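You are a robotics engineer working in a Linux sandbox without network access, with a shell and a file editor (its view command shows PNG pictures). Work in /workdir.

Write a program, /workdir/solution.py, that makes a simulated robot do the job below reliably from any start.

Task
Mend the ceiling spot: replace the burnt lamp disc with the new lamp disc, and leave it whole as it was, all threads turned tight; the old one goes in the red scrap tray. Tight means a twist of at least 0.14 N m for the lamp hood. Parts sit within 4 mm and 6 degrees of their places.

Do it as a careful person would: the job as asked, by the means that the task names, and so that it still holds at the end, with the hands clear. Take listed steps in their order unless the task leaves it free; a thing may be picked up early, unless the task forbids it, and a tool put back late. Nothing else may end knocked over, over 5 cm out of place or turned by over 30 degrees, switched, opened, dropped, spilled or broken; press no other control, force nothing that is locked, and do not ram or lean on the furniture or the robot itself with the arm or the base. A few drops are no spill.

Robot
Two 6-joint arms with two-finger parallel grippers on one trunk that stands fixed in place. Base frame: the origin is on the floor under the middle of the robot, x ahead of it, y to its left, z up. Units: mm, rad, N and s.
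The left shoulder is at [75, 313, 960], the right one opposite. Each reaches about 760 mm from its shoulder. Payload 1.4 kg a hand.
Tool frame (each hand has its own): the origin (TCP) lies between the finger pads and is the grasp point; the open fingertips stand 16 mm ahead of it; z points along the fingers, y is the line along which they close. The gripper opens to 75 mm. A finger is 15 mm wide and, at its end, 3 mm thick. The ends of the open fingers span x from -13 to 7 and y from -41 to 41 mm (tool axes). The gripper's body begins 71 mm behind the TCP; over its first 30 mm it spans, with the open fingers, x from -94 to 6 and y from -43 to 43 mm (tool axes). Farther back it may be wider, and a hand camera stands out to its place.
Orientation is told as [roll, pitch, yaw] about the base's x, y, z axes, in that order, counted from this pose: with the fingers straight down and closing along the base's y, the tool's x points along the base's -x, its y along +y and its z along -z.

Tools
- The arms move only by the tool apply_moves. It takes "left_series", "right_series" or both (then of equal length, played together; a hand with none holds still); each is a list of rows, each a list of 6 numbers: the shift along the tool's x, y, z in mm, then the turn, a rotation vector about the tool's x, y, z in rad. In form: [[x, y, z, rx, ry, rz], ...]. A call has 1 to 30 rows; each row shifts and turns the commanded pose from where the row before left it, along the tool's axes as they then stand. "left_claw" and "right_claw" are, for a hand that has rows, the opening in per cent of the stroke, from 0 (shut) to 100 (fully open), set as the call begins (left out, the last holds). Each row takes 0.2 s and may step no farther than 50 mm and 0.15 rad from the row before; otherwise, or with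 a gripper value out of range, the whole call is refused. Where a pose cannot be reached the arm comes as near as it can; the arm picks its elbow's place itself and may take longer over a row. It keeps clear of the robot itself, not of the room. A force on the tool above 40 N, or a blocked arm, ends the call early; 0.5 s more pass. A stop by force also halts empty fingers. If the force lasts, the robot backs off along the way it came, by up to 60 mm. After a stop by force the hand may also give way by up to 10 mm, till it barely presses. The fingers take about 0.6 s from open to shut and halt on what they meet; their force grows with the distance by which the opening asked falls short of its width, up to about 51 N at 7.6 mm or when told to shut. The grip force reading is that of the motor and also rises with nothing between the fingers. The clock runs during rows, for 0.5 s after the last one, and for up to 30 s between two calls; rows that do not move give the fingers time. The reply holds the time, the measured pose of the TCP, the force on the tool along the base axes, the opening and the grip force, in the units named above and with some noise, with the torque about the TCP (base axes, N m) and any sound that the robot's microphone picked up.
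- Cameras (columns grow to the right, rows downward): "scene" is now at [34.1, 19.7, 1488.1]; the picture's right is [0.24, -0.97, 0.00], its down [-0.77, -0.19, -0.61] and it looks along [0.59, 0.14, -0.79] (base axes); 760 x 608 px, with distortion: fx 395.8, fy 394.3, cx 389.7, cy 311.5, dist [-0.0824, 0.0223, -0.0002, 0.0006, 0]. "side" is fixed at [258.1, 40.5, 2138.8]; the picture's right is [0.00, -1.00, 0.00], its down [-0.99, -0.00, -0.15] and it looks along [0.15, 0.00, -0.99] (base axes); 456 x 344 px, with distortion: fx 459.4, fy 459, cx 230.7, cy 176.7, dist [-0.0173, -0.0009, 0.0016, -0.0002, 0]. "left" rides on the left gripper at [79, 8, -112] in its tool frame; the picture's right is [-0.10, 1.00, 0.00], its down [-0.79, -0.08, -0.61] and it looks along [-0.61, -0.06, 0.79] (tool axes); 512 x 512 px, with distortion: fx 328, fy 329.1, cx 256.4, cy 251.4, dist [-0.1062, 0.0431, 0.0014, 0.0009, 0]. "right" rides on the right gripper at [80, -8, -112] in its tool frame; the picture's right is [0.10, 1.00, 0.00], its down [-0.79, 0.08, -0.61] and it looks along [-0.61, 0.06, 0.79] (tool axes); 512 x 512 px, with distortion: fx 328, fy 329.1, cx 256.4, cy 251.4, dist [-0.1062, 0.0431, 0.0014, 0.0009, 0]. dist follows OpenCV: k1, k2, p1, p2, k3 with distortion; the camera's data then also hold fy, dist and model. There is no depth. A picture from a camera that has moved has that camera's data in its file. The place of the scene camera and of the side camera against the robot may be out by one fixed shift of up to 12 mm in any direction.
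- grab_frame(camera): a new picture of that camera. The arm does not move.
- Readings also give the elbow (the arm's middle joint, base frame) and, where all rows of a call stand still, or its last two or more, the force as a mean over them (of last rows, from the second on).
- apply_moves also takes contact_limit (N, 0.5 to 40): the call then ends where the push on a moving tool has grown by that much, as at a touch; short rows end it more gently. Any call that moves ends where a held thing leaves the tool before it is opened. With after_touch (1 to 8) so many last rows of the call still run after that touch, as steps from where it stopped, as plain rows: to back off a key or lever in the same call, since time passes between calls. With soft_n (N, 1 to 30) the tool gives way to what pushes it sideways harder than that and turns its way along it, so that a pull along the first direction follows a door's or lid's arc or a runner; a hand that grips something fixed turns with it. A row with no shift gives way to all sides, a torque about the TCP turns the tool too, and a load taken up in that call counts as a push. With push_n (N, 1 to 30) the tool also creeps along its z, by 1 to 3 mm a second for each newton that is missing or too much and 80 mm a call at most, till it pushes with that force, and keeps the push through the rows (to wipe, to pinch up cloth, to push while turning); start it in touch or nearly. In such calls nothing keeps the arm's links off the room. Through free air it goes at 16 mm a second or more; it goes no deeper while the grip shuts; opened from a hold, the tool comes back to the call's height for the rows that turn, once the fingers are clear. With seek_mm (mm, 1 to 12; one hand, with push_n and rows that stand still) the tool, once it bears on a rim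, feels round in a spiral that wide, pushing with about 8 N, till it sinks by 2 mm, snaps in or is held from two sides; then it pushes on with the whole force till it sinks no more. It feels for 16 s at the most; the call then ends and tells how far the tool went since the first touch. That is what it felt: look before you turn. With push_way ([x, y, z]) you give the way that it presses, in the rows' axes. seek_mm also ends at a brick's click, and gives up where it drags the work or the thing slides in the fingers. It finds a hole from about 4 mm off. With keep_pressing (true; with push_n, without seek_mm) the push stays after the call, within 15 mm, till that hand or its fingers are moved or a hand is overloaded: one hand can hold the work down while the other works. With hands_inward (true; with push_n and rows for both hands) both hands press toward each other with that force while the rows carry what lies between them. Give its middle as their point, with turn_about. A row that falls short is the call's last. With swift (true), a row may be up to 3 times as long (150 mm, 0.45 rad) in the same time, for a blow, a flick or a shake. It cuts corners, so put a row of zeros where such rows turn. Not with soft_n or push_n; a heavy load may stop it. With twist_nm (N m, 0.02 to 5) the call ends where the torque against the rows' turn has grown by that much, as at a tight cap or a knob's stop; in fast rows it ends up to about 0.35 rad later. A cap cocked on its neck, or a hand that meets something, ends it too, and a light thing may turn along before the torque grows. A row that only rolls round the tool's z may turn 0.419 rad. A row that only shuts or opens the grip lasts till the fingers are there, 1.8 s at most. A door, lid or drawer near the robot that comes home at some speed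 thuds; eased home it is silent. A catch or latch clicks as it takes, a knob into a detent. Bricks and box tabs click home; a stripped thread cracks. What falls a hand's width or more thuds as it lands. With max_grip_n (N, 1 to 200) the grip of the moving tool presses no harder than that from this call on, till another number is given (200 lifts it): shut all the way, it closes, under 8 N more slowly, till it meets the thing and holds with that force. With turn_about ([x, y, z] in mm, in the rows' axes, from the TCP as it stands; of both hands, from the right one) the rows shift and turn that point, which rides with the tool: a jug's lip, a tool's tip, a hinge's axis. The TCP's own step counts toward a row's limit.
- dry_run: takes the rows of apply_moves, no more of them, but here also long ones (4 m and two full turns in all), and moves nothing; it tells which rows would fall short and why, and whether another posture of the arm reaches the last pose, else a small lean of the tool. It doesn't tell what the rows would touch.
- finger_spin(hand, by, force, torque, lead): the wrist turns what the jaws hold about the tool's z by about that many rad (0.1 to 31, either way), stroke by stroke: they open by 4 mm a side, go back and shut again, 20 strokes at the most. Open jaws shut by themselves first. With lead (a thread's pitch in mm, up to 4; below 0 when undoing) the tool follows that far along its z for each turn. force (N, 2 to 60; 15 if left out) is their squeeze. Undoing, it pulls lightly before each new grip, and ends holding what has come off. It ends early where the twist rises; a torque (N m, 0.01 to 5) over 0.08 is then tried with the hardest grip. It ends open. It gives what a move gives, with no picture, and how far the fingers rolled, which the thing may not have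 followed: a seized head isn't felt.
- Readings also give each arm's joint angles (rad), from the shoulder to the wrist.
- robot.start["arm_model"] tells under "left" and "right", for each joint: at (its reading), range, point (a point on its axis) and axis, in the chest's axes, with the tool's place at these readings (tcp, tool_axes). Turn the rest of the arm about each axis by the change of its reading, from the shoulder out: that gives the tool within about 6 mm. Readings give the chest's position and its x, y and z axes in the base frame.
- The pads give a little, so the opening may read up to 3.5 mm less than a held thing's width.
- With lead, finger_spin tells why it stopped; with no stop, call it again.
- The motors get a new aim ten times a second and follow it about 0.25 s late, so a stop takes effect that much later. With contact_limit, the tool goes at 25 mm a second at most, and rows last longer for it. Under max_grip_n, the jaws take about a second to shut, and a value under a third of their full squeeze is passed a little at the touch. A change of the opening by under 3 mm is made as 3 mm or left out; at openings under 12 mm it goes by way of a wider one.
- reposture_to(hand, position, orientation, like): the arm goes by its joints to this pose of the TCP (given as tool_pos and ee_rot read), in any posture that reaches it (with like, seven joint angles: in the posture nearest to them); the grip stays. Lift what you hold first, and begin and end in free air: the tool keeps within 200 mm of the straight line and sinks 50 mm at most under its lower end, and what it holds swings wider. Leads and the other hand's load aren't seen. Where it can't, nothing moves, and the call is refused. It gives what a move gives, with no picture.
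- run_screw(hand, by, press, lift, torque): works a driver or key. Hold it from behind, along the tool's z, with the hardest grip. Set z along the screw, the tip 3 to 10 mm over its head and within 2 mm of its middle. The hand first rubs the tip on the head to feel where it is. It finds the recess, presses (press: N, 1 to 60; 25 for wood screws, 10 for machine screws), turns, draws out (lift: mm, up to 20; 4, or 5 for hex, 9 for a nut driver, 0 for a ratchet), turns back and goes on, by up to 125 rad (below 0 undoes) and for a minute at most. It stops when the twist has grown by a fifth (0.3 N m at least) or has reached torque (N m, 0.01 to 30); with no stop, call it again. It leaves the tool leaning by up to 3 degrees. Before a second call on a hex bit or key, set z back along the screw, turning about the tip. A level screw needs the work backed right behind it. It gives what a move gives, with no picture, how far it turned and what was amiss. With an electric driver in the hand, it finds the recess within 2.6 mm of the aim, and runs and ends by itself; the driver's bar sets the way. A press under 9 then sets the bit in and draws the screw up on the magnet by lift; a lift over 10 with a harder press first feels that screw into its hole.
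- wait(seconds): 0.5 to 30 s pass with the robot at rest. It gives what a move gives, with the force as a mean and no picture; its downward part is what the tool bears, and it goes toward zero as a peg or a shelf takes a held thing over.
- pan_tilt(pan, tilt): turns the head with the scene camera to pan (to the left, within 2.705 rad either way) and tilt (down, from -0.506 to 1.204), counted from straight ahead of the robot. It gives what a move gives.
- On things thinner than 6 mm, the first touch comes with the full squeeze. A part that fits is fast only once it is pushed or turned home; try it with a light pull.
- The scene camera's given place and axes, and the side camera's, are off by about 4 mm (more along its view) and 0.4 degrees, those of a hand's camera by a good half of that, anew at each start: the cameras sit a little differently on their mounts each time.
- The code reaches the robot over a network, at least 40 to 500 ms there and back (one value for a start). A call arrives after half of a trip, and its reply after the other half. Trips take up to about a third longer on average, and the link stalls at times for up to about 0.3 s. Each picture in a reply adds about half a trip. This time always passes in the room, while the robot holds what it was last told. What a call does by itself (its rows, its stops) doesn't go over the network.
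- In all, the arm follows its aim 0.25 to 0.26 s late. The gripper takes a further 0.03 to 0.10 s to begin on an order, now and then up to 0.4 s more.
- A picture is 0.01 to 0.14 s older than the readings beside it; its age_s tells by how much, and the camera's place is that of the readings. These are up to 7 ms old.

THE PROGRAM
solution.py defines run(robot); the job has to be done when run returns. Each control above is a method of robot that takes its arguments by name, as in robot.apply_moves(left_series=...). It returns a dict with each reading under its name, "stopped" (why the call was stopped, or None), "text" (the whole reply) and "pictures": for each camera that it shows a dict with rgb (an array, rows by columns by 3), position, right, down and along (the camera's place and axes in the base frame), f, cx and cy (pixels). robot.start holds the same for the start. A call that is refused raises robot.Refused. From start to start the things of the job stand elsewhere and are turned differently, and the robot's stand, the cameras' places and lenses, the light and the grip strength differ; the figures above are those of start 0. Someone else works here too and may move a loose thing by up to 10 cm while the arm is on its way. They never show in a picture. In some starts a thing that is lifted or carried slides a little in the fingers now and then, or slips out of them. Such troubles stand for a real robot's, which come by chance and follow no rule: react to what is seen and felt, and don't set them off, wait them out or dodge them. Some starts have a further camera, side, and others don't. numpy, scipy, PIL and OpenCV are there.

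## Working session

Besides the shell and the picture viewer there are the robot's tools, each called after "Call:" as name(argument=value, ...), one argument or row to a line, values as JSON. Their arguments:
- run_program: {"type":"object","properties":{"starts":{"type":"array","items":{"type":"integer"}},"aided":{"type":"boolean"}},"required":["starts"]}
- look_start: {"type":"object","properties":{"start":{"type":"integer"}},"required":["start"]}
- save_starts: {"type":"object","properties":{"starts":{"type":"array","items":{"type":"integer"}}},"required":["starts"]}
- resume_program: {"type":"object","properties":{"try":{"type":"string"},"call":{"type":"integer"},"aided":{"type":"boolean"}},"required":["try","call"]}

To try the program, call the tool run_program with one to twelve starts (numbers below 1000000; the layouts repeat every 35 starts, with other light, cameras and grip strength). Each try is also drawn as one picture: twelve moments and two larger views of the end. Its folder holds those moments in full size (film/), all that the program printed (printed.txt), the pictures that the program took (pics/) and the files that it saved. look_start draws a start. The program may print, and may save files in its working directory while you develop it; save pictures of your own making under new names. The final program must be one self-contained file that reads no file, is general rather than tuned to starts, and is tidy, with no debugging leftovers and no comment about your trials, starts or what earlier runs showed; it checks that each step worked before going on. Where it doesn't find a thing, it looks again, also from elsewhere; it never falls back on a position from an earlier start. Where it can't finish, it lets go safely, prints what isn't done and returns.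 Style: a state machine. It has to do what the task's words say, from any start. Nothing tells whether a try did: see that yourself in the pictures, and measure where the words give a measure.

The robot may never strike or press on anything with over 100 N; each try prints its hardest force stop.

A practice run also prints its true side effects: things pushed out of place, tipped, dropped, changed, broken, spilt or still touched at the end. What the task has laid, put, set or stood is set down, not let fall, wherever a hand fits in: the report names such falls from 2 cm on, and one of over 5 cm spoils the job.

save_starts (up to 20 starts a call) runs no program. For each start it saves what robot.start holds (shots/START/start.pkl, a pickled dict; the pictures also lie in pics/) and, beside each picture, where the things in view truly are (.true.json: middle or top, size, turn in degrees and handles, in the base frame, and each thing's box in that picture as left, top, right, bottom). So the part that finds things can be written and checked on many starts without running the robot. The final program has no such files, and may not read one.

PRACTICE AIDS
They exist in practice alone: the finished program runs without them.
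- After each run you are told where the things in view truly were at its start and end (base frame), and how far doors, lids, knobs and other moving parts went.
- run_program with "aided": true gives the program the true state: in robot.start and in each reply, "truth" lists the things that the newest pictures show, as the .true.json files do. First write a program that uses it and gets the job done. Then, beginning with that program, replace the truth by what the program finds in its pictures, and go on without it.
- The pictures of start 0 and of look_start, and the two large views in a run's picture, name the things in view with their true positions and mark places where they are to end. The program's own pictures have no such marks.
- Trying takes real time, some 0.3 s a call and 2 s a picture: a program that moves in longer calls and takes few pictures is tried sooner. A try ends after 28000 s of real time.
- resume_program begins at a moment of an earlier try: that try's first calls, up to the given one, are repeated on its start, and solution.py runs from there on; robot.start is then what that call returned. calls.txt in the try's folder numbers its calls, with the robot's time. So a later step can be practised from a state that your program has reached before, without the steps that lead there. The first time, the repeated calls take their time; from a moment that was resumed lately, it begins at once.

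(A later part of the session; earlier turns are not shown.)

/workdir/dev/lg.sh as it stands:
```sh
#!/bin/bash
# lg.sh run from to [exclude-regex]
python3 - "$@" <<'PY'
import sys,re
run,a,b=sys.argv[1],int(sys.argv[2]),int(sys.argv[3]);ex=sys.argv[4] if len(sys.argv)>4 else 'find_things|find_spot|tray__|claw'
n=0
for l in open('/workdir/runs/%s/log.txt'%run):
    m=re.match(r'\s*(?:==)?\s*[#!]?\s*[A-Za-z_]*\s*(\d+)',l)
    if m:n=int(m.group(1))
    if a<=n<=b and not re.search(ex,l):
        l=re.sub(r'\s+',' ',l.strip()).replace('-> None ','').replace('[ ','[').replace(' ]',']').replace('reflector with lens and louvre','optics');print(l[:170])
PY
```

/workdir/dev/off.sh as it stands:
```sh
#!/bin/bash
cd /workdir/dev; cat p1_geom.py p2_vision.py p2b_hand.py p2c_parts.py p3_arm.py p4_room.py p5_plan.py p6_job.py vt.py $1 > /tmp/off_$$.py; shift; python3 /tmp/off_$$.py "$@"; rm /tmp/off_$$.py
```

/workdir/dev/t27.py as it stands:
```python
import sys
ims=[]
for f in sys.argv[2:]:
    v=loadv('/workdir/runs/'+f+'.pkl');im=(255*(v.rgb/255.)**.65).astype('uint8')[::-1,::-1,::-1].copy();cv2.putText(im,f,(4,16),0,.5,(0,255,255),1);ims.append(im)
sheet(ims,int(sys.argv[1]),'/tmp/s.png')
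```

Call:
run_program(
  starts=[10,11,30,12,13,14,15,16,17,18,19,20],
  aided=true,
)

```text
start 10: the program ran to its end; ended at 612 s after 342 calls; force stops 0; side effects: none; picture: runs/035_start10/film.png
truly, at the start (base frame, mm): spot lamp base middle [528.0, 109.0, 769.0], turned 5.0 degrees; new lamp disc middle [261.0, 69.0, 749.0], turned -93.0 degrees; frosted lens middle [528.0, 109.0, 830.0], turned 5.0 degrees; louvre middle [528.0, 109.0, 841.0], turned 5.0 degrees; lamp hood middle [528.0, 109.0, 817.0], turned 5.0 degrees; red scrap tray top [509.0, -113.0, 744.0], turned -45.0 degrees; leaflet middle [540.0, 368.0, 873.0], turned -49.0 degrees; scrap tray middle [509.0, -113.0, 751.0], turned -45.0 degrees
truly, at the end (base frame, mm): spot lamp base middle [528.0, 115.0, 769.0], turned 4.0 degrees; new lamp disc middle [528.0, 115.0, 801.0], turned -66.0 degrees; frosted lens middle [530.0, 115.0, 830.0], turned 4.0 degrees; louvre middle [530.0, 114.0, 841.0], turned 4.0 degrees; lamp hood middle [528.0, 115.0, 817.0], turned 102.0 degrees; burnt lamp disc middle [511.0, -109.0, 753.0], turned 2.0 degrees; red scrap tray top [509.0, -113.0, 744.0], turned -45.0 degrees; press top middle [127.0, 566.0, 750.0], turned -45.0 degrees; leaflet middle [540.0, 368.0, 873.0], turned -49.0 degrees; scrap tray middle [509.0, -113.0, 751.0], turned -45.0 degrees; pump body middle [-48.0, 586.0, 769.0], turned -45.0 degrees; leaflet middle [148.0, 784.0, 873.0], turned -45.0 degrees
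#162 Trouble in put_on: the left arm was stopped: out of reach
#342 Done: the new disc is in, the hood is tight and the burnt disc lies in the tray.
#342 end clock 612 pics 107 cpu 32

start 11: the program ran to its end; ended at 418 s after 190 calls; force stops 0; side effects: none; picture: runs/035_start11/film.png
truly, at the start (base frame, mm): spot lamp base middle [316.0, 99.0, 769.0], turned -51.0 degrees; new lamp disc middle [209.0, 197.0, 749.0], turned 81.0 degrees; frosted lens middle [316.0, 99.0, 830.0], turned -51.0 degrees; louvre middle [316.0, 99.0, 841.0], turned -51.0 degrees; lamp hood middle [316.0, 99.0, 817.0], turned -51.0 degrees; red scrap tray top [509.0, -113.0, 744.0], turned -45.0 degrees; leaflet middle [479.0, 312.0, 873.0], turned -33.0 degrees; scrap tray middle [509.0, -113.0, 751.0], turned -45.0 degrees
truly, at the end (base frame, mm): spot lamp base middle [317.0, 96.0, 769.0], turned -48.0 degrees; new lamp disc middle [199.0, 260.0, 749.0], turned 82.0 degrees; reflector middle [343.0, -25.0, 752.0], turned -59.0 degrees; frosted lens middle [343.0, -25.0, 766.0], turned -59.0 degrees; louvre middle [343.0, -25.0, 777.0], turned -60.0 degrees; lamp hood middle [485.0, 78.0, 776.0], turned 72.0 degrees; burnt lamp disc middle [512.0, -111.0, 753.0], turned -71.0 degrees; red scrap tray top [509.0, -113.0, 744.0], turned -45.0 degrees; leaflet middle [479.0, 312.0, 873.0], turned -33.0 degrees; press top middle [127.0, 566.0, 750.0], turned -45.0 degrees; scrap tray middle [509.0, -113.0, 751.0], turned -45.0 degrees; pump body middle [-48.0, 586.0, 769.0], turned -45.0 degrees; leaflet middle [148.0, 784.0, 873.0], turned -45.0 degrees
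#167 Trouble in put_on: the new disc is not where it was
#178 Trouble in put_on: no clear path for the left arm
#180 Trouble in put_on: no clear path for the left arm
... 4 more
#190 Trouble in put_on: no clear path for the left arm
#190 Not done: the new disc is not in place; the reflector is not in place; the lens is not in place; the louvre is not in place; 
#190 end clock 418 pics 64 cpu 34

start 30: the program ran to its end; ended at 623 s after 305 calls; force stops 0; side effects: none; picture: runs/035_start30/film.png
truly, at the start (base frame, mm): spot lamp base middle [517.0, -108.0, 769.0], turned -81.0 degrees; new lamp disc middle [291.0, 271.0, 749.0], turned -130.0 degrees; frosted lens middle [517.0, -108.0, 830.0], turned -81.0 degrees; louvre middle [517.0, -108.0, 841.0], turned -81.0 degrees; lamp hood middle [517.0, -108.0, 817.0], turned -81.0 degrees; red scrap tray top [376.0, 67.0, 744.0], turned 56.0 degrees; scrap tray middle [376.0, 67.0, 751.0], turned 56.0 degrees; leaflet middle [594.0, 238.0, 873.0], turned -35.0 degrees
truly, at the end (base frame, mm): spot lamp base middle [514.0, -111.0, 769.0], turned -78.0 degrees; new lamp disc middle [514.0, -111.0, 801.0], turned -169.0 degrees; frosted lens middle [513.0, -111.0, 830.0], turned -79.0 degrees; louvre middle [512.0, -111.0, 841.0], turned -79.0 degrees; lamp hood middle [514.0, -111.0, 817.0], turned 21.0 degrees; burnt lamp disc middle [381.0, 66.0, 753.0], turned -84.0 degrees; red scrap tray top [376.0, 67.0, 744.0], turned 56.0 degrees; press top middle [162.0, 530.0, 750.0], turned -45.0 degrees; pump body middle [-13.0, 550.0, 769.0], turned -45.0 degrees; leaflet middle [183.0, 749.0, 873.0], turned -45.0 degrees; leaflet middle [594.0, 238.0, 873.0], turned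 -35.0 degrees; scrap tray middle [376.0, 67.0, 751.0], turned 56.0 degrees
#305 Done: the new disc is in, the hood is tight and the burnt disc lies in the tray.
#305 end clock 622 pics 95 cpu 23

start 12: the program ran to its end; ended at 653 s after 333 calls; force stops 0; side effects: none; picture: runs/035_start12/film.png
truly, at the start (base frame, mm): spot lamp base middle [383.0, 211.0, 769.0], turned -45.0 degrees; new lamp disc middle [492.0, 42.0, 749.0], turned -80.0 degrees; louvre middle [383.0, 211.0, 841.0], turned -45.0 degrees; lamp hood middle [383.0, 211.0, 817.0], turned -45.0 degrees; red scrap tray top [580.0, -42.0, 744.0], turned -45.0 degrees; leaflet middle [546.0, 377.0, 873.0], turned -28.0 degrees; spout middle [134.0, 485.0, 754.0], turned -5.0 degrees; riser pipe middle [145.0, 576.0, 770.0], turned -45.0 degrees; scrap tray middle [580.0, -42.0, 751.0], turned -45.0 degrees; vent cap middle [49.0, 530.0, 748.0], turned -45.0 degrees
truly, at the end (base frame, mm): spot lamp base middle [383.0, 213.0, 769.0], turned -52.0 degrees; new lamp disc middle [383.0, 213.0, 801.0], turned -62.0 degrees; louvre middle [384.0, 213.0, 841.0], turned -46.0 degrees; lamp hood middle [383.0, 213.0, 817.0], turned 43.0 degrees; burnt lamp disc middle [581.0, -37.0, 753.0], turned -50.0 degrees; red scrap tray top [580.0, -42.0, 744.0], turned -45.0 degrees; spout middle [134.0, 485.0, 754.0], turned -5.0 degrees; riser pipe middle [145.0, 576.0, 770.0], turned -45.0 degrees; leaflet middle [546.0, 377.0, 873.0], turned -28.0 degrees; press top middle [198.0, 636.0, 750.0], turned -45.0 degrees; vent cap middle [49.0, 530.0, 748.0], turned -45.0 degrees; pump body middle [22.0, 657.0, 769.0], turned -45.0 degrees
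#333 Done: the new disc is in, the hood is tight and the burnt disc lies in the tray.
#333 end clock 652 pics 105 cpu 31

start 13: the program ran to its end; ended at 711 s after 323 calls; force stops 0; side effects: none; picture: runs/035_start13/film.png
truly, at the start (base frame, mm): spot lamp base middle [458.0, 105.0, 769.0], turned -69.0 degrees; new lamp disc middle [300.0, 73.0, 749.0], turned -55.0 degrees; frosted lens middle [458.0, 105.0, 830.0], turned -69.0 degrees; louvre middle [458.0, 105.0, 841.0], turned -69.0 degrees; lamp hood middle [458.0, 105.0, 817.0], turned -69.0 degrees; red scrap tray top [545.0, -148.0, 744.0], turned -45.0 degrees; leaflet middle [639.0, 229.0, 873.0], turned -51.0 degrees; scrap tray middle [545.0, -148.0, 751.0], turned -45.0 degrees
truly, at the end (base frame, mm): spot lamp base middle [462.0, 104.0, 769.0], turned -74.0 degrees; new lamp disc middle [462.0, 104.0, 801.0], turned -45.0 degrees; frosted lens middle [462.0, 103.0, 830.0], turned -77.0 degrees; louvre middle [462.0, 102.0, 841.0], turned -76.0 degrees; lamp hood middle [462.0, 104.0, 817.0], turned 33.0 degrees; burnt lamp disc middle [544.0, -149.0, 753.0], turned -84.0 degrees; red scrap tray top [545.0, -148.0, 744.0], turned -45.0 degrees; press top middle [162.0, 530.0, 750.0], turned -45.0 degrees; pump body middle [-13.0, 550.0, 769.0], turned -45.0 degrees; leaflet middle [183.0, 749.0, 873.0], turned -45.0 degrees; scrap tray middle [545.0, -148.0, 751.0], turned -45.0 degrees; leaflet middle [639.0, 229.0, 873.0], turned -51.0 degrees
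#323 Done: the new disc is in, the hood is tight and the burnt disc lies in the tray.
#323 end clock 710 pics 104 cpu 25

start 14: the program ran to its end; ended at 552 s after 308 calls; force stops 0; side effects: none; picture: runs/035_start14/film.png
truly, at the start (base frame, mm): spot lamp base middle [435.0, 218.0, 769.0], turned -48.0 degrees; new lamp disc middle [593.0, 129.0, 749.0], turned 93.0 degrees; frosted lens middle [435.0, 218.0, 830.0], turned -48.0 degrees; louvre middle [435.0, 218.0, 841.0], turned -48.0 degrees; lamp hood middle [435.0, 218.0, 817.0], turned -48.0 degrees; red scrap tray top [615.0, -7.0, 744.0], turned -45.0 degrees; spout middle [170.0, 521.0, 754.0], turned -5.0 degrees; scrap tray middle [615.0, -7.0, 751.0], turned -45.0 degrees; leaflet middle [657.0, 397.0, 873.0], turned -52.0 degrees
truly, at the end (base frame, mm): spot lamp base middle [439.0, 218.0, 769.0], turned -51.0 degrees; new lamp disc middle [439.0, 218.0, 801.0], turned 93.0 degrees; frosted lens middle [440.0, 219.0, 830.0], turned -52.0 degrees; louvre middle [440.0, 218.0, 841.0], turned -52.0 degrees; lamp hood middle [439.0, 218.0, 817.0], turned 54.0 degrees; burnt lamp disc middle [620.0, -6.0, 753.0], turned -28.0 degrees; red scrap tray top [615.0, -7.0, 744.0], turned -45.0 degrees; spout middle [170.0, 521.0, 754.0], turned -5.0 degrees; riser pipe middle [180.0, 612.0, 770.0], turned -45.0 degrees; press top middle [233.0, 672.0, 750.0], turned -45.0 degrees
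#308 Done: the new disc is in, the hood is tight and the burnt disc lies in the tray.
#308 end clock 552 pics 95 cpu 22

start 15: the program ran to its end; ended at 612 s after 321 calls; force stops 0; side effects: none; picture: runs/035_start15/film.png
truly, at the start (base frame, mm): spot lamp base middle [488.0, 80.0, 769.0], turned -87.0 degrees; new lamp disc middle [290.0, 83.0, 749.0], turned 77.0 degrees; frosted lens middle [488.0, 80.0, 830.0], turned -87.0 degrees; louvre middle [488.0, 80.0, 841.0], turned -87.0 degrees; lamp hood middle [488.0, 80.0, 817.0], turned -87.0 degrees; red scrap tray top [544.0, -78.0, 744.0], turned -45.0 degrees; leaflet middle [569.0, 291.0, 873.0], turned -49.0 degrees; scrap tray middle [544.0, -78.0, 751.0], turned -45.0 degrees
truly, at the end (base frame, mm): spot lamp base middle [489.0, 82.0, 769.0], turned -92.0 degrees; new lamp disc middle [490.0, 82.0, 801.0], turned 98.0 degrees; frosted lens middle [490.0, 82.0, 830.0], turned -93.0 degrees; louvre middle [490.0, 82.0, 841.0], turned -92.0 degrees; lamp hood middle [489.0, 82.0, 817.0], turned 12.0 degrees; burnt lamp disc middle [545.0, -80.0, 753.0], turned -91.0 degrees; red scrap tray top [544.0, -78.0, 744.0], turned -45.0 degrees; press top middle [163.0, 601.0, 750.0], turned -45.0 degrees; leaflet middle [569.0, 291.0, 873.0], turned -49.0 degrees; pump body middle [-13.0, 621.0, 769.0], turned -45.0 degrees; scrap tray middle [544.0, -78.0, 751.0], turned -45.0 degrees
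#321 Done: the new disc is in, the hood is tight and the burnt disc lies in the tray.
#321 end clock 612 pics 102 cpu 26

start 16: the program ran to its end; ended at 614 s after 349 calls; force stops 0; side effects: none; picture: runs/035_start16/film.png
truly, at the start (base frame, mm): spot lamp base middle [413.0, 135.0, 769.0], turned -56.0 degrees; new lamp disc middle [289.0, 371.0, 749.0], turned 110.0 degrees; frosted lens middle [413.0, 135.0, 830.0], turned -56.0 degrees; louvre middle [413.0, 135.0, 841.0], turned -56.0 degrees; lamp hood middle [413.0, 135.0, 817.0], turned -56.0 degrees; red scrap tray top [509.0, -42.0, 744.0], turned -45.0 degrees; leaflet middle [500.0, 451.0, 873.0], turned -34.0 degrees; scrap tray middle [509.0, -42.0, 751.0], turned -45.0 degrees; spout middle [63.0, 485.0, 754.0], turned -5.0 degrees
truly, at the end (base frame, mm): spot lamp base middle [415.0, 137.0, 769.0], turned -62.0 degrees; new lamp disc middle [415.0, 136.0, 801.0], turned 24.0 degrees; frosted lens middle [413.0, 137.0, 830.0], turned -67.0 degrees; louvre middle [413.0, 137.0, 841.0], turned -67.0 degrees; lamp hood middle [415.0, 137.0, 817.0], turned 47.0 degrees; burnt lamp disc middle [510.0, -42.0, 753.0], turned -11.0 degrees; red scrap tray top [509.0, -42.0, 744.0], turned -45.0 degrees; leaflet middle [501.0, 450.0, 873.0], turned -34.0 degrees; spout middle [63.0, 485.0, 754.0], turned -5.0 degrees; riser pipe middle [74.0, 576.0, 770.0], turned -45.0 degrees; press top middle [127.0, 636.0, 750.0], turned -45.0 degrees; vent cap middle [-21.0, 530.0, 748.0], turned -45.0 degrees; scrap tray middle [509.0, -42.0, 751.0], turned -45.0 degrees
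#139 Trouble in take_off: a pose is out of the left arm's reach
#349 Done: the new disc is in, the hood is tight and the burnt disc lies in the tray.
#349 end clock 614 pics 108 cpu 31

start 17: the program ran to its end; ended at 732 s after 417 calls; force stops 0; side effects: none; picture: runs/035_start17/film.png
truly, at the start (base frame, mm): spot lamp base middle [503.0, 101.0, 769.0], turned -102.0 degrees; new lamp disc middle [476.0, -21.0, 749.0], turned -98.0 degrees; louvre middle [503.0, 101.0, 841.0], turned -102.0 degrees; lamp hood middle [503.0, 101.0, 817.0], turned -102.0 degrees; red scrap tray top [614.0, -119.0, 744.0], turned 47.0 degrees; scrap tray middle [614.0, -119.0, 751.0], turned 47.0 degrees; spout middle [588.0, 348.0, 754.0], turned -50.0 degrees
truly, at the end (base frame, mm): spot lamp base middle [498.0, 103.0, 769.0], turned -105.0 degrees; new lamp disc middle [498.0, 103.0, 801.0], turned -89.0 degrees; louvre middle [498.0, 103.0, 841.0], turned -86.0 degrees; lamp hood middle [498.0, 103.0, 817.0], turned 24.0 degrees; burnt lamp disc middle [615.0, -116.0, 753.0], turned -148.0 degrees; red scrap tray top [614.0, -119.0, 744.0], turned 47.0 degrees; vent cap middle [560.0, 440.0, 748.0], turned -90.0 degrees; spout middle [588.0, 348.0, 754.0], turned -50.0 degrees
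#257 Trouble in put_on: the reflector with lens with louvre does not go on
#417 Done: the new disc is in, the hood is tight and the burnt disc lies in the tray.
#417 end clock 731 pics 141 cpu 42

start 18: the program ran to its end; ended at 728 s after 331 calls; force stops 0; side effects: none; picture: runs/035_start18/film.png
truly, at the start (base frame, mm): spot lamp base middle [545.0, 156.0, 769.0], turned -135.0 degrees; new lamp disc middle [357.0, 49.0, 749.0], turned 162.0 degrees; louvre middle [545.0, 156.0, 841.0], turned -135.0 degrees; lamp hood middle [545.0, 156.0, 817.0], turned -135.0 degrees; red scrap tray top [380.0, -190.0, 744.0], turned -90.0 degrees; scrap tray middle [380.0, -190.0, 751.0], turned -90.0 degrees; spout middle [438.0, 498.0, 754.0], turned -50.0 degrees
truly, at the end (base frame, mm): spot lamp base middle [545.0, 156.0, 769.0], turned -137.0 degrees; new lamp disc middle [545.0, 156.0, 801.0], turned -178.0 degrees; louvre middle [546.0, 156.0, 841.0], turned -136.0 degrees; lamp hood middle [545.0, 156.0, 817.0], turned -29.0 degrees; burnt lamp disc middle [385.0, -192.0, 753.0], turned 164.0 degrees; red scrap tray top [380.0, -190.0, 744.0], turned -90.0 degrees; scrap tray middle [380.0, -190.0, 751.0], turned -90.0 degrees; spout middle [438.0, 498.0, 754.0], turned -50.0 degrees; vent cap middle [410.0, 590.0, 748.0], turned -90.0 degrees; riser pipe middle [510.0, 555.0, 770.0], turned -90.0 degrees
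#331 Done: the new disc is in, the hood is tight and the burnt disc lies in the tray.
#331 end clock 727 pics 106 cpu 24

start 19: the program ran to its end; ended at 585 s after 327 calls; force stops 0; side effects: none; picture: runs/035_start19/film.png
truly, at the start (base frame, mm): spot lamp base middle [468.0, 33.0, 769.0], turned -49.0 degrees; new lamp disc middle [324.0, 92.0, 749.0], turned 54.0 degrees; frosted lens middle [468.0, 33.0, 830.0], turned -49.0 degrees; louvre middle [468.0, 33.0, 841.0], turned -49.0 degrees; lamp hood middle [468.0, 33.0, 817.0], turned -49.0 degrees; red scrap tray top [545.0, -148.0, 744.0], turned -45.0 degrees; scrap tray middle [545.0, -148.0, 751.0], turned -45.0 degrees; leaflet middle [565.0, 329.0, 873.0], turned -51.0 degrees; riser pipe middle [109.0, 470.0, 770.0], turned -45.0 degrees
truly, at the end (base frame, mm): spot lamp base middle [473.0, 31.0, 769.0], turned -52.0 degrees; new lamp disc middle [474.0, 31.0, 801.0], turned 54.0 degrees; frosted lens middle [475.0, 31.0, 830.0], turned -52.0 degrees; louvre middle [474.0, 32.0, 841.0], turned -51.0 degrees; lamp hood middle [473.0, 31.0, 817.0], turned 65.0 degrees; burnt lamp disc middle [545.0, -147.0, 753.0], turned -58.0 degrees; red scrap tray top [545.0, -148.0, 744.0], turned -45.0 degrees; riser pipe middle [109.0, 470.0, 770.0], turned -45.0 degrees; press top middle [162.0, 530.0, 750.0], turned -45.0 degrees; leaflet middle [565.0, 329.0, 873.0], turned -51.0 degrees; pump body middle [-13.0, 550.0, 769.0], turned -45.0 degrees; leaflet middle [183.0, 749.0, 873.0], turned -45.0 degrees; scrap tray middle [545.0, -148.0, 751.0], turned -45.0 degrees
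#327 Done: the new disc is in, the hood is tight and the burnt disc lies in the tray.
#327 end clock 585 pics 105 cpu 26

start 20: the program ran to its end; ended at 761 s after 357 calls; force stops 0; side effects: none; picture: runs/035_start20/film.png
truly, at the start (base frame, mm): spot lamp base middle [484.0, 80.0, 769.0], turned -75.0 degrees; new lamp disc middle [322.0, 264.0, 749.0], turned -172.0 degrees; frosted lens middle [484.0, 80.0, 830.0], turned -75.0 degrees; louvre middle [484.0, 80.0, 841.0], turned -75.0 degrees; lamp hood middle [484.0, 80.0, 817.0], turned -75.0 degrees; red scrap tray top [513.0, 292.0, 744.0], turned -38.0 degrees; scrap tray middle [513.0, 292.0, 751.0], turned -38.0 degrees; leaflet middle [676.0, 451.0, 873.0], turned -46.0 degrees
truly, at the end (base frame, mm): spot lamp base middle [463.0, 81.0, 769.0], turned -115.0 degrees; new lamp disc middle [463.0, 81.0, 801.0], turned 126.0 degrees; frosted lens middle [463.0, 82.0, 830.0], turned -115.0 degrees; louvre middle [463.0, 82.0, 841.0], turned -115.0 degrees; lamp hood middle [463.0, 81.0, 817.0], turned -7.0 degrees; burnt lamp disc middle [517.0, 290.0, 753.0], turned -24.0 degrees; red scrap tray top [513.0, 292.0, 744.0], turned -38.0 degrees; spout middle [134.0, 556.0, 754.0], turned -5.0 degrees; riser pipe middle [145.0, 647.0, 770.0], turned -45.0 degrees; scrap tray middle [513.0, 292.0, 751.0], turned -38.0 degrees; press top middle [198.0, 707.0, 750.0], turned -45.0 degrees
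#327 Trouble in tighten: the hood has not screwed down tight
#357 Done: the new disc is in, the hood is tight and the burnt disc lies in the tray.
#357 end clock 760 pics 111 cpu 30
```

```bash
cd /workdir/dev; ./lg.sh 035_start11 163 181 'claw|tray|place_part|search |find |measure'; echo; ./lg.sh 035_start20 236 357 'claw|tray|place_part|search |find |see_hold|survey' | awk '/turn_hood/{printf "%s:%s(%s,%s) ",$2,$4,$8,$NF;next}{print}'
```

```text
== put_on 165 t=365
carry 165 (new d table[218. 199. 742.] base[328. 99. 794.]) -> (1.03 left -0.20 -0.37 -0.20 -0.64 base[328. 99. 794.])
T 167 new disc 199 260 749 y82 t0
#167 Trouble in put_on: the new disc is not where it was
== recover 167 t=371
== put_aside 170 t=378
== survey 170 t=378
== inspect 173 t=383
== survey 175 t=389
== put_on 178 t=401
carry 178 (new d table[208. 262. 742.] base[328. 99. 794.]) -> (1.42 left -0.20 -0.25 -0.20 -0.64 base[328. 99. 794.])
#178 Trouble in put_on: no clear path for the left arm
== recover 178 t=401
== put_aside 178 t=401
== survey 178 t=401
== put_on 180 t=404
carry 180 (new d table[208. 262. 742.] base[329. 99. 794.]) -> (1.42 left -0.20 -0.25 -0.20 -0.64 base[329. 99. 794.])
#180 Trouble in put_on: no clear path for the left arm
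== recover 180 t=404
== put_aside 180 t=404
== survey 180 t=404

T 236 hood 485 80 887 y35 t1
glide 237 slip_on z101.3 miss r0.5 t-0.2 z0.8
T 238 frosted lens 485 79 830 y-73 t0 | louvre 485 80 841 y-73 t0 | hood 487 78 874 y35 t0
glide 239 slip_on z80.0 miss r0.2 t-0.4 z0.6
T 240 reflector 485 80 816 y-73 t0 | frosted lens 485 80 830 y-73 t0 | louvre 484 80 841 y-73 t0 | hood 486 79 852 y35 t0
glide 241 slip_on z61.3 miss r1.5 t-0.6 z0.5
T 242 louvre 485 79 841 y-74 t0 | hood 487 78 834 y35 t0
glide 243 slip_on z47.9 miss r0.4 t-0.6 z1.6
T 244 base 486 79 770 y-73 t0 | new disc 486 79 802 y168 t0 | reflector 486 79 816 y-73 t0 | frosted lens 486 79 831 y-73 t0 | hood 486 79 822 y35 t0
slip_on 244 (left (0 0)) -> True foot [0.38 -0.15 45.76] F[0.8 0.7 3.3]
T 247 base 486 79 769 y-73 t0 | new disc 486 79 801 y168 t0 | frosted lens 486 79 830 y-73 t0 | louvre 486 79 841 y-74 t0 | hood 486 79 821 y35 t0
measure 247 ( (new d refle lens louvr) hood) -> e150 rise -0.1 True B[485.9 82. 789.] ax[0.1 -0.1] q0.71 e79
== tighten 250 t=507
sweep 250 (hood base[486. 81. 789.]) -> (0.00 left 0.26 -0.47 -1.77 0.83)
glide 255 approach z90.0 miss r-0.2 t0.8 z0.5
260:0.05(-2.60,0.41) T 264 base 486 78 769 y-74 t0 | new disc 486 79 801 y167 t0 | frosted lens 486 79 830 y-74 t0 | louvre 485 79 841 y-74 t0 | hood 486 78 821 y-113 t0
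266:0.03(-2.60,0.82) T 270 base 486 79 769 y-74 t0 | new disc 486 79 801 y168 t0 | louvre 486 79 841 y-74 t0 | hood 486 79 820 y98 t0
272:0.05(-2.60,1.24) T 276 base 486 78 769 y-74 t0 | new disc 486 78 801 y167 t0 | hood 486 78 820 y-51 t0
278:0.05(-2.60,1.65) T 282 base 486 79 769 y-74 t0 | new disc 486 79 801 y167 t0 | louvre 486 79 841 y-75 t0 | hood 486 79 819 y160 t0
284:0.06(-2.60,2.06) T 288 frosted lens 486 79 830 y-75 t0 | hood 486 79 818 y10 t0
290:0.03(-2.60,2.48) T 294 base 486 79 769 y-75 t0 | new disc 486 79 801 y166 t0 | frosted lens 487 80 830 y-75 t0 | louvre 487 79 841 y-75 t0 | hood 486 79 818 y-138 t0
296:0.08(-1.98,2.79) 298:0.06(-0.11,2.81) 299:0.06(-0.11,2.82) 300:0.06(-0.11,2.84) 301:0.05(-0.11,2.85) 302:0.01(-0.11,2.87) T 306 new disc 486 80 801 y166 t0 | frosted lens 486 80 830 y-75 t0 | louvre 487 80 841 y-75 t0 | hood 486 79 817 y80 t0
309:0.05(-0.11,2.88) 310:0.05(-0.11,2.90) 311:0.07(-0.11,2.92) 312:0.09(-0.11,2.93) 313:0.16(-0.11,2.95) 314:0.16(-0.11,2.96) 315:0.12(-0.11,2.98) 316:0.20(-0.11,2.99) 317:0.18(-0.11,3.01) 318:0.18(-0.11,3.02) 319:0.21(-0.11,3.04) 320:0.24(-0.11,3.05) 321:0.27(-0.11,3.07) 322:0.27(-0.11,3.08) T 327 base 464 82 769 y-106 t0 | new disc 464 82 801 y135 t0 | frosted lens 465 82 830 y-106 t0 | louvre 464 82 841 y-106 t0 | hood 464 82 817 y2 t0
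measure 327 ( (new d refle lens louvr) hood) -> e-50 rise -21.7 False B[480.7 80.4 774.3] ax[-1.2 0.3] q0.34 e-15
#327 Trouble in tighten: the hood has not screwed down tight
== recover 327 t=696
== put_aside 329 t=700
== inspect 332 t=705
measure 334 ( () new d) -> e76 rise -11.9 False B[456. 82.8 790.4] ax[-3.7 0.8] q0.38 e-3
measure 334 ( (new d) refle) -> e80 rise 13.8 False B[463.6 76.3 819.6] ax[-3.3 3.] q0.39 e-2
measure 334 ( (new d) refle+lens) -> e85 rise 13.1 False B[472.7 85.9 816.7] ax[0.5 -2.9] q0.41 e2
measure 334 ( (new d) refle+lens+louvr) -> e73 rise 3.7 False B[460.9 78.5 812.1] ax[-0.6 4.6] q0.34 e-10
measure 334 ( (new d refle) lens) -> e90 rise 12.4 False B[468.1 80.8 834.9] ax[6.1 -2.5] q0.55 e18
measure 334 ( (new d refle) lens+louvr) -> e87 rise 2.8 False B[466. 88.6 829.5] ax[-3.3 -3.2] q0.44 e6
measure 334 ( (new d refle lens) louvr) -> e85 rise 11.9 False B[463.5 76.7 846.2] ax[24.9 -1.9] q0.69 e16
measure 334 ( (new d refle lens louvr) hood) -> e133 rise 0.0 True B[464.7 82.6 783.8] ax[0.6 0.2] q0.76 e60
== tighten 337 t=720
sweep 337 (hood base[464. 83. 785.]) -> (0.10 left 0.26 -0.89 -1.79 0.81)
glide 342 approach z85.6 miss r-0.3 t-0.0 z-2.2
348:0.47(-0.11,3.01) 349:0.44(-0.11,3.02) T 354 base 463 81 769 y-115 t0 | new disc 463 81 801 y126 t0 | frosted lens 463 82 830 y-115 t0 | louvre 463 82 841 y-115 t0 | hood 463 81 817 y-7 t0
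measure 354 ( (new d refle lens louvr) hood) -> e132 rise 0.2 True B[462.9 83.4 784.9] ax[0.1 -0.2] q0.68 e71
== finish 357 t=760
#357 end clock 760 pics 111 cpu 30
```

```bash
cd /workdir/dev; ./lg.sh 035_start17 205 262 'claw|tray|place_part|search |find |see_hold|survey' | sed -E 's/ \| frosted.*//; s/new disc [0-9]+ [0-9]+ 801 y-?[0-9]+ t[0-9]+ \| //'; echo;  ./lg.sh 035_start16 128 141 'claw|tray|place_part|search |find |survey'; echo; ./lg.sh 035_start10 156 163 'claw|tray|place_part|search |find |survey'; grep -h leant ../runs/035_*/log.txt ../runs/035_*/printed.txt
```

```text
T 205 reflector 501 94 849 y-103 t4
T 207 reflector 507 108 842 y-102 t5
glide 208 slip_on z84.0 miss r2.9 t-0.5 z5.1
T 209 reflector 507 100 837 y-103 t4
glide 210 slip_on z76.3 miss r1.1 t1.6 z-1.5
T 211 reflector 504 100 823 y-103 t5
glide 212 slip_on z72.9 miss r-0.7 t0.9 z-3.0
T 213 reflector 502 100 818 y-103 t5
glide 214 slip_on z62.8 miss r-0.2 t0.5 z6.5
T 215 new disc 502 100 802 y-85 t3 | reflector 503 100 818 y-103 t5
glide 216 slip_on z60.4 miss r0.4 t1.3 z7.6
T 217 new disc 503 100 803 y-85 t5
slip_on 217 (left (0 0)) -> False foot [1.17 0.95 67.06] F[0.5 0.4 8.]
T 220 reflector 504 104 840 y-102 t5
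glide 221 slip_on z83.7 miss r0.5 t0.9 z-1.5
T 222 reflector 505 102 829 y-102 t6
glide 223 slip_on z78.0 miss r-1.5 t0.7 z-5.3
T 224 reflector 502 100 821 y-102 t6
glide 225 slip_on z73.1 miss r-0.7 t0.7 z-0.5
T 226 reflector 502 100 820 y-103 t6
glide 227 slip_on z63.4 miss r6.3 t-0.4 z9.4
T 228 reflector 509 95 823 y-103 t4
glide 229 slip_on z59.3 miss r7.3 t-0.5 z13.2
T 230 reflector 508 95 823 y-103 t3
slip_on 230 (left (0 0)) -> False foot [6.51 -3.51 71.89] F[2.3 0.1 8.3]
T 233 reflector 503 106 838 y-102 t5
glide 234 slip_on z83.7 miss r3.2 t1.2 z6.5
T 235 reflector 506 102 838 y-102 t5
glide 236 slip_on z77.3 miss r-2.4 t-0.5 z-1.6
T 237 reflector 499 100 824 y-103 t6
glide 238 slip_on z72.9 miss r1.0 t-0.5 z0.9
T 239 reflector 502 99 822 y-103 t5
glide 240 slip_on z63.2 miss r1.6 t0.5 z5.0
T 241 new disc 502 99 802 y-84 t2 | reflector 503 99 818 y-103 t5
glide 242 slip_on z59.9 miss r2.4 t0.9 z7.6
T 243 new disc 502 99 803 y-85 t4 | reflector 503 99 817 y-103 t4
slip_on 243 (left (-1.20 0)) -> False foot [1.7 0.29 66.71] F[0.1 1.8 6.3]
T 246 reflector 503 104 841 y-102 t5
glide 247 slip_on z84.1 miss r3.4 t0.4 z6.7
T 248 reflector 508 100 838 y-102 t5
glide 249 slip_on z77.8 miss r-1.6 t0.6 z-3.0
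T 250 reflector 503 100 823 y-102 t5
glide 251 slip_on z73.1 miss r0.5 t0.6 z-0.7
T 252 reflector 504 99 820 y-102 t6
glide 253 slip_on z63.5 miss r-1.1 t0.5 z6.6
T 254 reflector 503 99 819 y-102 t6
glide 255 slip_on z60.8 miss r-0.8 t0.6 z7.4
T 256 reflector 503 99 818 y-102 t6
slip_on 256 (left (1.20 0)) -> False foot [1.2 0.02 67.5] F[2.1 0.9 9.3]
#257 Trouble in put_on: the reflector with lens with louvre does not go on
== recover 257 t=434
== put_aside 258 t=436
T 260 reflector 501 99 828 y-102 t6
glide 262 touch_down z30.0 miss r-0.8 t-0.0 z0.8

glide 131 approach z60.7 miss r-1.5 t1.4 z-1.3
T 134 base 416 135 769 y-55 t0 | burnt disc 416 135 801 y-54 t0
T 136 burnt disc 417 134 811 y-56 t3
see_hold 136 -> [0.79 0.15 19.5] [-32.15 -0.15 -94.69] gap 45.5
T 139 burnt disc 510 -42 801 y-58 t2 | carton 870 177 805 y-55 t0
see_hold 139 -> [1.59 0.2 17.89] [-28.82 0.35 -95.76] gap 45.4
#139 Trouble in take_off: a pose is out of the left arm's reach
== recover 139 t=264
== put_aside 140 t=266

glide 156 approach z-0.2 miss r0.2 t1.0 z2.1
glide 158 approach z-4.0 miss r1.3 t5.1 z6.0
! 161 apply_moves ["left hand out of reach, approached as far as the arm can: row 9 (row 9: the arm would meet the robot's body; short by 17.0 mm and 0.052 rad)"]
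glide 162 TROUBLE the left arm was stopped: out of reach
#162 Trouble in put_on: the left arm was stopped: out of reach
== recover 162 t=307
```

```bash
cd /workdir/dev; ./lg.sh 035_start10 141 162 'claw|tray|place_part|search |survey|find_'; ./lg.sh 035_start20 309 323 'claw|find|T ' | cut -c1-90; grep "  carry" ../runs/035_start1[067]/log.txt | cut -c20-150; ./lg.sh 035_start17 198 213 'claw|tray|place_part|search |survey|find_|T '
```

```text
T 142 burnt disc 508 -116 798 y1 t1
find 142 see_hold r10 B[518.4 -117. 791.6] ax[-0.9 -0.1] q0.86 e73 d [0.7 -0.8 -0.9]
see_hold 142 -> [6.14 -1.16 19.82] [-61.12 0.54 -79.15] gap 45.1
glide 144 touch_down z3.3 miss r1.3 t0.8 z3.3
T 147 burnt disc 511 -109 753 y2 t0
holds_disc 147 -> True
== put_on 150 t=287
carry 150 (new d table[268. 68. 742.] base[533. 111. 794.]) -> (0.15 left 0.40 -1.24 0.40 -0.38 base[533. 111. 794.])
T 153 new disc 291 -26 749 y-92 t0
find 153 see_part r22 B[255.3 84.1 736.] ax[-0. -0.1] q0.48 e16 d [-12.6 15.7 -5.8]
find 155 see_part r8 B[247. 88.5 736.2] ax[-0.1 -0.] q0.52 e27 d [-8.3 4.3 -5.5]
glide 156 approach z-0.2 miss r0.2 t1.0 z2.1
find 157 see_part r8 B[242.8 86.4 732.4] ax[-0. 0.] q0.54 e29 d [-4.2 -2. -9.4]
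glide 158 approach z-4.0 miss r1.3 t5.1 z6.0
find 159 see_part r8 B[239.1 96. 738.8] ax[-0. -0.] q0.53 e30 d [-3.7 9.6 -3.]
! 161 apply_moves ["left hand out of reach, approached as far as the arm can: row 9 (row 9: the arm would meet the robot's body; short by 17.0 mm and 0.052 rad)"]
glide 162 TROUBLE the left arm was stopped: out of reach
#162 Trouble in put_on: the left arm was stopped: out of reach
== recover 162 t=307
turn_hood 309 -> 0.05 yaw 0.72 by -0.11 press 25 F[2.2 -1.8 21.5] turns 2.88
turn_hood 310 -> 0.05 yaw 0.62 by -0.11 press 25 F[3.5 -2.3 22.9] turns 2.90
turn_hood 311 -> 0.07 yaw 0.52 by -0.11 press 25 F[2.8 -3.1 23.8] turns 2.92
turn_hood 312 -> 0.09 yaw 0.42 by -0.11 press 25 F[2.9 -3.3 22.8] turns 2.93
turn_hood 313 -> 0.16 yaw 0.32 by -0.11 press 25 F[1.8 -3.8 23.3] turns 2.95
turn_hood 314 -> 0.16 yaw 0.23 by -0.11 press 25 F[2.1 -3.4 22.6] turns 2.96
turn_hood 315 -> 0.12 yaw 0.13 by -0.11 press 25 F[1.4 -4.4 24.] turns 2.98
turn_hood 316 -> 0.20 yaw 0.04 by -0.11 press 25 F[-0.2 -4.9 23.8] turns 2.99
turn_hood 317 -> 0.18 yaw -0.06 by -0.11 press 25 F[-1.2 -3.4 23.1] turns 3.01
turn_hood 318 -> 0.18 yaw -0.15 by -0.11 press 25 F[-1.9 -4.1 22.7] turns 3.02
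turn_hood 319 -> 0.21 yaw -0.24 by -0.11 press 25 F[-0.1 -4.6 22.6] turns 3.04
turn_hood 320 -> 0.24 yaw -0.33 by -0.11 press 25 F[-0.6 -2.3 22.3] turns 3.05
turn_hood 321 -> 0.27 yaw -0.42 by -0.11 press 25 F[-0.3 -3.5 22.2] turns 3.07
turn_hood 322 -> 0.27 yaw -0.51 by -0.11 press 25 F[0.9 -2.7 22.7] turns 3.08
/log.txt:  carry 86 (hood base[532. 112. 787.] None) -> (0.40 left 0.40 -0.38 0.40 -0.63 table[436.  24. 742.]) 
/log.txt:  carry 106 (refle+lens+louvr base[533. 111. 806.] None) -> (0.39 left 0.40 -0.38 0.40 -0.45 table[412. 132. 742.]) 
/log.txt:  carry 129 (burnt base[533. 111. 794.] tray[ 519. -115.  746.]) -> (1.30 left 0.68 -0.38 0.68 -0.54 tray[ 519. -115.  746
/log.txt:  carry 150 (new d table[268.  68. 742.] base[533. 111. 794.]) -> (0.15 left 0.40 -1.24 0.40 -0.38 base[533. 111. 794.]) 
/log.txt:  carry 173 (new d table[297. -26. 742.] base[533. 111. 794.]) -> (0.16 left 0.40 -0.94 0.40 -0.38 base[533. 111. 794.]) 
/log.txt:  carry 206 (refle+lens+louvr table[413. 133. 742.] base[533. 110. 806.]) -> (0.08 left 0.40 -0.44 0.40 -0.38 base[533. 11
/log.txt:  carry 236 (hood table[436.  25. 742.] base[533. 111. 787.]) -> (0.08 left 0.40 -0.63 0.40 -0.38 base[533. 111. 787.]) 
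/log.txt:  carry 86 (hood base[408. 136. 790.] None) -> (0.32 left 0.26 -0.44 0.26 -0.65 table[280. 132. 745.]) 
/log.txt:  carry 106 (refle+lens+louvr base[409. 136. 809.] None) -> (0.32 left 0.26 -0.44 0.26 -0.10 table[412. 264. 745.]) 
/log.txt:  carry 126 (burnt base[409. 137. 797.] tray[506. -39. 749.]) -> (0.76 left 0.40 -0.44 0.40 -0.45 tray[506. -39. 749.]) 
/log.txt:  carry 158 (burnt table[227. 572. 745.] tray[506. -40. 749.]) -> (0.87 left 0.55 0.62 0.55 -0.05 tray[506. -40. 749.]) 
/log.txt:  carry 190 (new d table[282. 374. 745.] base[410. 138. 797.]) -> (0.14 left 0.26 0.92 0.26 -0.43 base[410. 138. 797.]) 
/log.txt:  carry 218 (refle+lens+louvr table[413. 262. 745.] base[410. 137. 809.]) -> (0.00 left 0.26 -0.11 0.26 -0.43 base[410. 13
/log.txt:  carry 243 (hood table[278. 136. 745.] base[410. 137. 790.]) -> (0.00 left 0.26 -0.64 0.26 -0.43 base[410. 137. 790.]) 
/log.txt:  carry 86 (hood base[510. 102. 786.] None) -> (0.40 left 0.40 -0.41 0.40 -0.17 table[484. 228. 741.]) 
/log.txt:  carry 106 (refle+lens+louvr base[510. 101. 805.] None) -> (0.67 left 0.26 -0.42 0.26 0.11 table[484. 348. 741.]) 
/log.txt:  carry 128 (burnt base[510. 101. 793.] tray[ 625. -119.  745.]) -> (1.51 right 0.68 0.73 0.68 -0.09 tray[ 625. -119.  745
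/log.txt:  carry 162 (new d table[485. -21. 741.] base[511. 100. 793.]) -> (0.08 left 0.40 -0.65 0.40 -0.42 base[511. 100. 793.]) 
/log.txt:  carry 194 (refle+lens+louvr table[484. 344. 741.] base[511.  99. 805.]) -> (0.04 left 0.26 0.10 0.26 -0.42 base[511.  99
/log.txt:  carry 278 (refle+lens+louvr table[486. 526. 741.] base[511. 100. 805.]) -> (0.16 left 0.40 0.49 0.40 -0.02 base[511. 100
/log.txt:  carry 309 (hood table[483. 228. 741.] base[511. 100. 786.]) -> (0.16 left 0.40 -0.17 0.40 -0.02 base[511. 100. 786.]) 
find 198 see_part r8 B[482.8 347.3 741.6] ax[0.2 -0.] q0.85 e137 d [-0.1 -0.8 0.8]
glide 199 approach z7.2 miss r1.7 t-0.0 z0.3
find 200 see_part r8 B[483.1 347.7 741.1] ax[0. -0.2] q0.84 e138 d [0.2 0.3 0.3]
find 202 see_part r5 B[482.8 347.1 741.3] ax[-0. -0.3] q0.73 e86 d [-0.3 -0.5 0.5]
find 205 see_hold r10 B[515.4 95.4 838.9] ax[-2.9 -3.1] q0.45 e12 d [5.3 -2.3 -2.5]
see_hold 205 -> [2.79 1.32 20.39] [-11.89 -4.2 -99.2] gap 45.6
find 205 see_base r22 B[512.8 102.9 741.6] ax[-0. -0.] q0.82 e129 d [1.8 3.6 0.8]
find 207 see_hold r10 B[515.6 109.3 834.6] ax[0.6 -0.4] q0.77 e98 d [-1.3 0.4 0.2]
see_hold 207 -> [3.03 1.31 20.74] [-11.74 -4.21 -99.22] gap 45.6
find 207 see_base r8 B[512.1 99.7 741.] ax[0.2 -0.] q0.81 e113 d [-0.7 -3.2 0.2]
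glide 208 slip_on z84.0 miss r2.9 t-0.5 z5.1
find 209 see_hold r10 B[514. 101.1 830.1] ax[1.4 1.2] q0.77 e98 d [-2.1 -0.2 0.9]
see_hold 209 -> [3. 1.23 20.7] [-11.78 -4.28 -99.21] gap 45.6
find 209 see_base r6 B[511. 100.2 740.3] ax[0.2 -0.] q0.82 e123 d [-1.1 0.6 -0.5]
glide 210 slip_on z76.3 miss r1.1 t1.6 z-1.5
find 211 see_hold r10 B[512.2 102.1 815.4] ax[0.4 -0.4] q0.79 e104 d [-0.7 0.5 0.6]
see_hold 211 -> [2.98 1.32 20.63] [-11.77 -4.21 -99.22] gap 45.6
find 211 see_base r6 B[511. 100.5 740.4] ax[0.1 0.] q0.79 e107 d [0. 0.2 -0.4]
glide 212 slip_on z72.9 miss r-0.7 t0.9 z-3.0
find 213 see_hold r10 B[509. 101.6 810.8] ax[2.4 0.4] q0.78 e100 d [-1.8 0.1 0.9]
see_hold 213 -> [3. 1.34 20.68] [-11.76 -4.2 -99.22] gap 45.6
find 213 see_base r6 B[511.2 100.2 740.3] ax[-0.2 0.2] q0.79 e95 d [0.1 -0.3 -0.5]
```

```bash
cd /workdir/dev; ./off.sh t27.py 3 035_start17/v202 035_start17/v207 035_start17/v217 035_start10/v153 035_start10/v155 035_start16/v136; ./lg.sh 035_start17 200 208 'claw|find|see_hold'; grep -h "find .* see_part" ../runs/03[245]_*/log.txt | sed -E 's/.* q([0-9.]+).*/\1/' | sort | uniq -c | awk '{printf "%s:%s ",$2,$1}'; echo; grep -h "find .* see_hold" ../runs/03[245]_*/log.txt | sed -E 's/.* q([0-9.]+).*/\1/' | sort | uniq -c | awk '{printf "%s:%s ",$2,$1}'; echo;  grep -h "find .* see_base" ../runs/03[245]_*/log.txt | sed -E 's/.* q([0-9.]+).*/\1/' | sort | uniq -c | awk '{printf "%s:%s ",$2,$1}'
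```

```text
place_part 200 (refle+lens+louvr B[483.1 347.7 741.1] ax[0. -0.2] q0.84 e138) -> None
T 202 reflector 474 345 752 y-71 t0 | frosted lens 474 345 767 y-71 t0
place_part 202 (refle+lens+louvr B[482.8 347.1 741.3] ax[-0. -0.3] q0.73 e86) -> None
T 205 reflector 501 94 849 y-103 t4 | frosted lens 499 95 865 y-103 t9 | louvre 497 96 876 y-102 t9
T 207 reflector 507 108 842 y-102 t5 | frosted lens 507 109 858 y-102 t0 | louvre 507 109 869 y-102 t0
glide 208 slip_on z84.0 miss r2.9 t-0.5 z5.1
0.28:1 0.32:1 0.38:1 0.39:1 0.48:1 0.52:1 0.53:1 0.54:1 0.56:2 0.57:2 0.59:1 0.60:3 0.61:6 0.62:4 0.63:9 0.64:8 0.65:10 0.66:15 0.67:14 0.68:10 0.69:11 0.70:13 0.71:19 0.72:16 0.73:20 0.74:23 0.75:9 0.76:11 0.77:11 0.78:9 0.79:6 0.80:4 0.81:5 0.82:4 0.83:2 0.84:3 0.85:3 0.86:4 0.88:1 0.89:2 0.90:2 
0.30:1 0.41:1 0.45:1 0.59:1 0.61:1 0.62:2 0.63:7 0.64:10 0.65:4 0.66:12 0.67:11 0.68:19 0.69:19 0.70:22 0.71:16 0.72:22 0.73:31 0.74:29 0.75:33 0.76:33 0.77:27 0.78:30 0.79:27 0.80:31 0.81:13 0.82:8 0.83:11 0.84:15 0.85:5 0.86:7 0.87:11 0.88:3 0.89:6 0.90:3 0.91:4 0.92:1 
0.62:1 0.64:3 0.65:3 0.66:5 0.67:9 0.68:15 0.69:10 0.70:16 0.71:23 0.72:34 0.73:45 0.74:74 0.75:50 0.76:53 0.77:57 0.78:84 0.79:83 0.80:92 0.81:96 0.82:90 0.83:79 0.84:57 0.85:36 0.86:25 0.87:10 0.88:8 0.89:7 0.90:5 0.91:1 0.93:2 0.94:2 
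```

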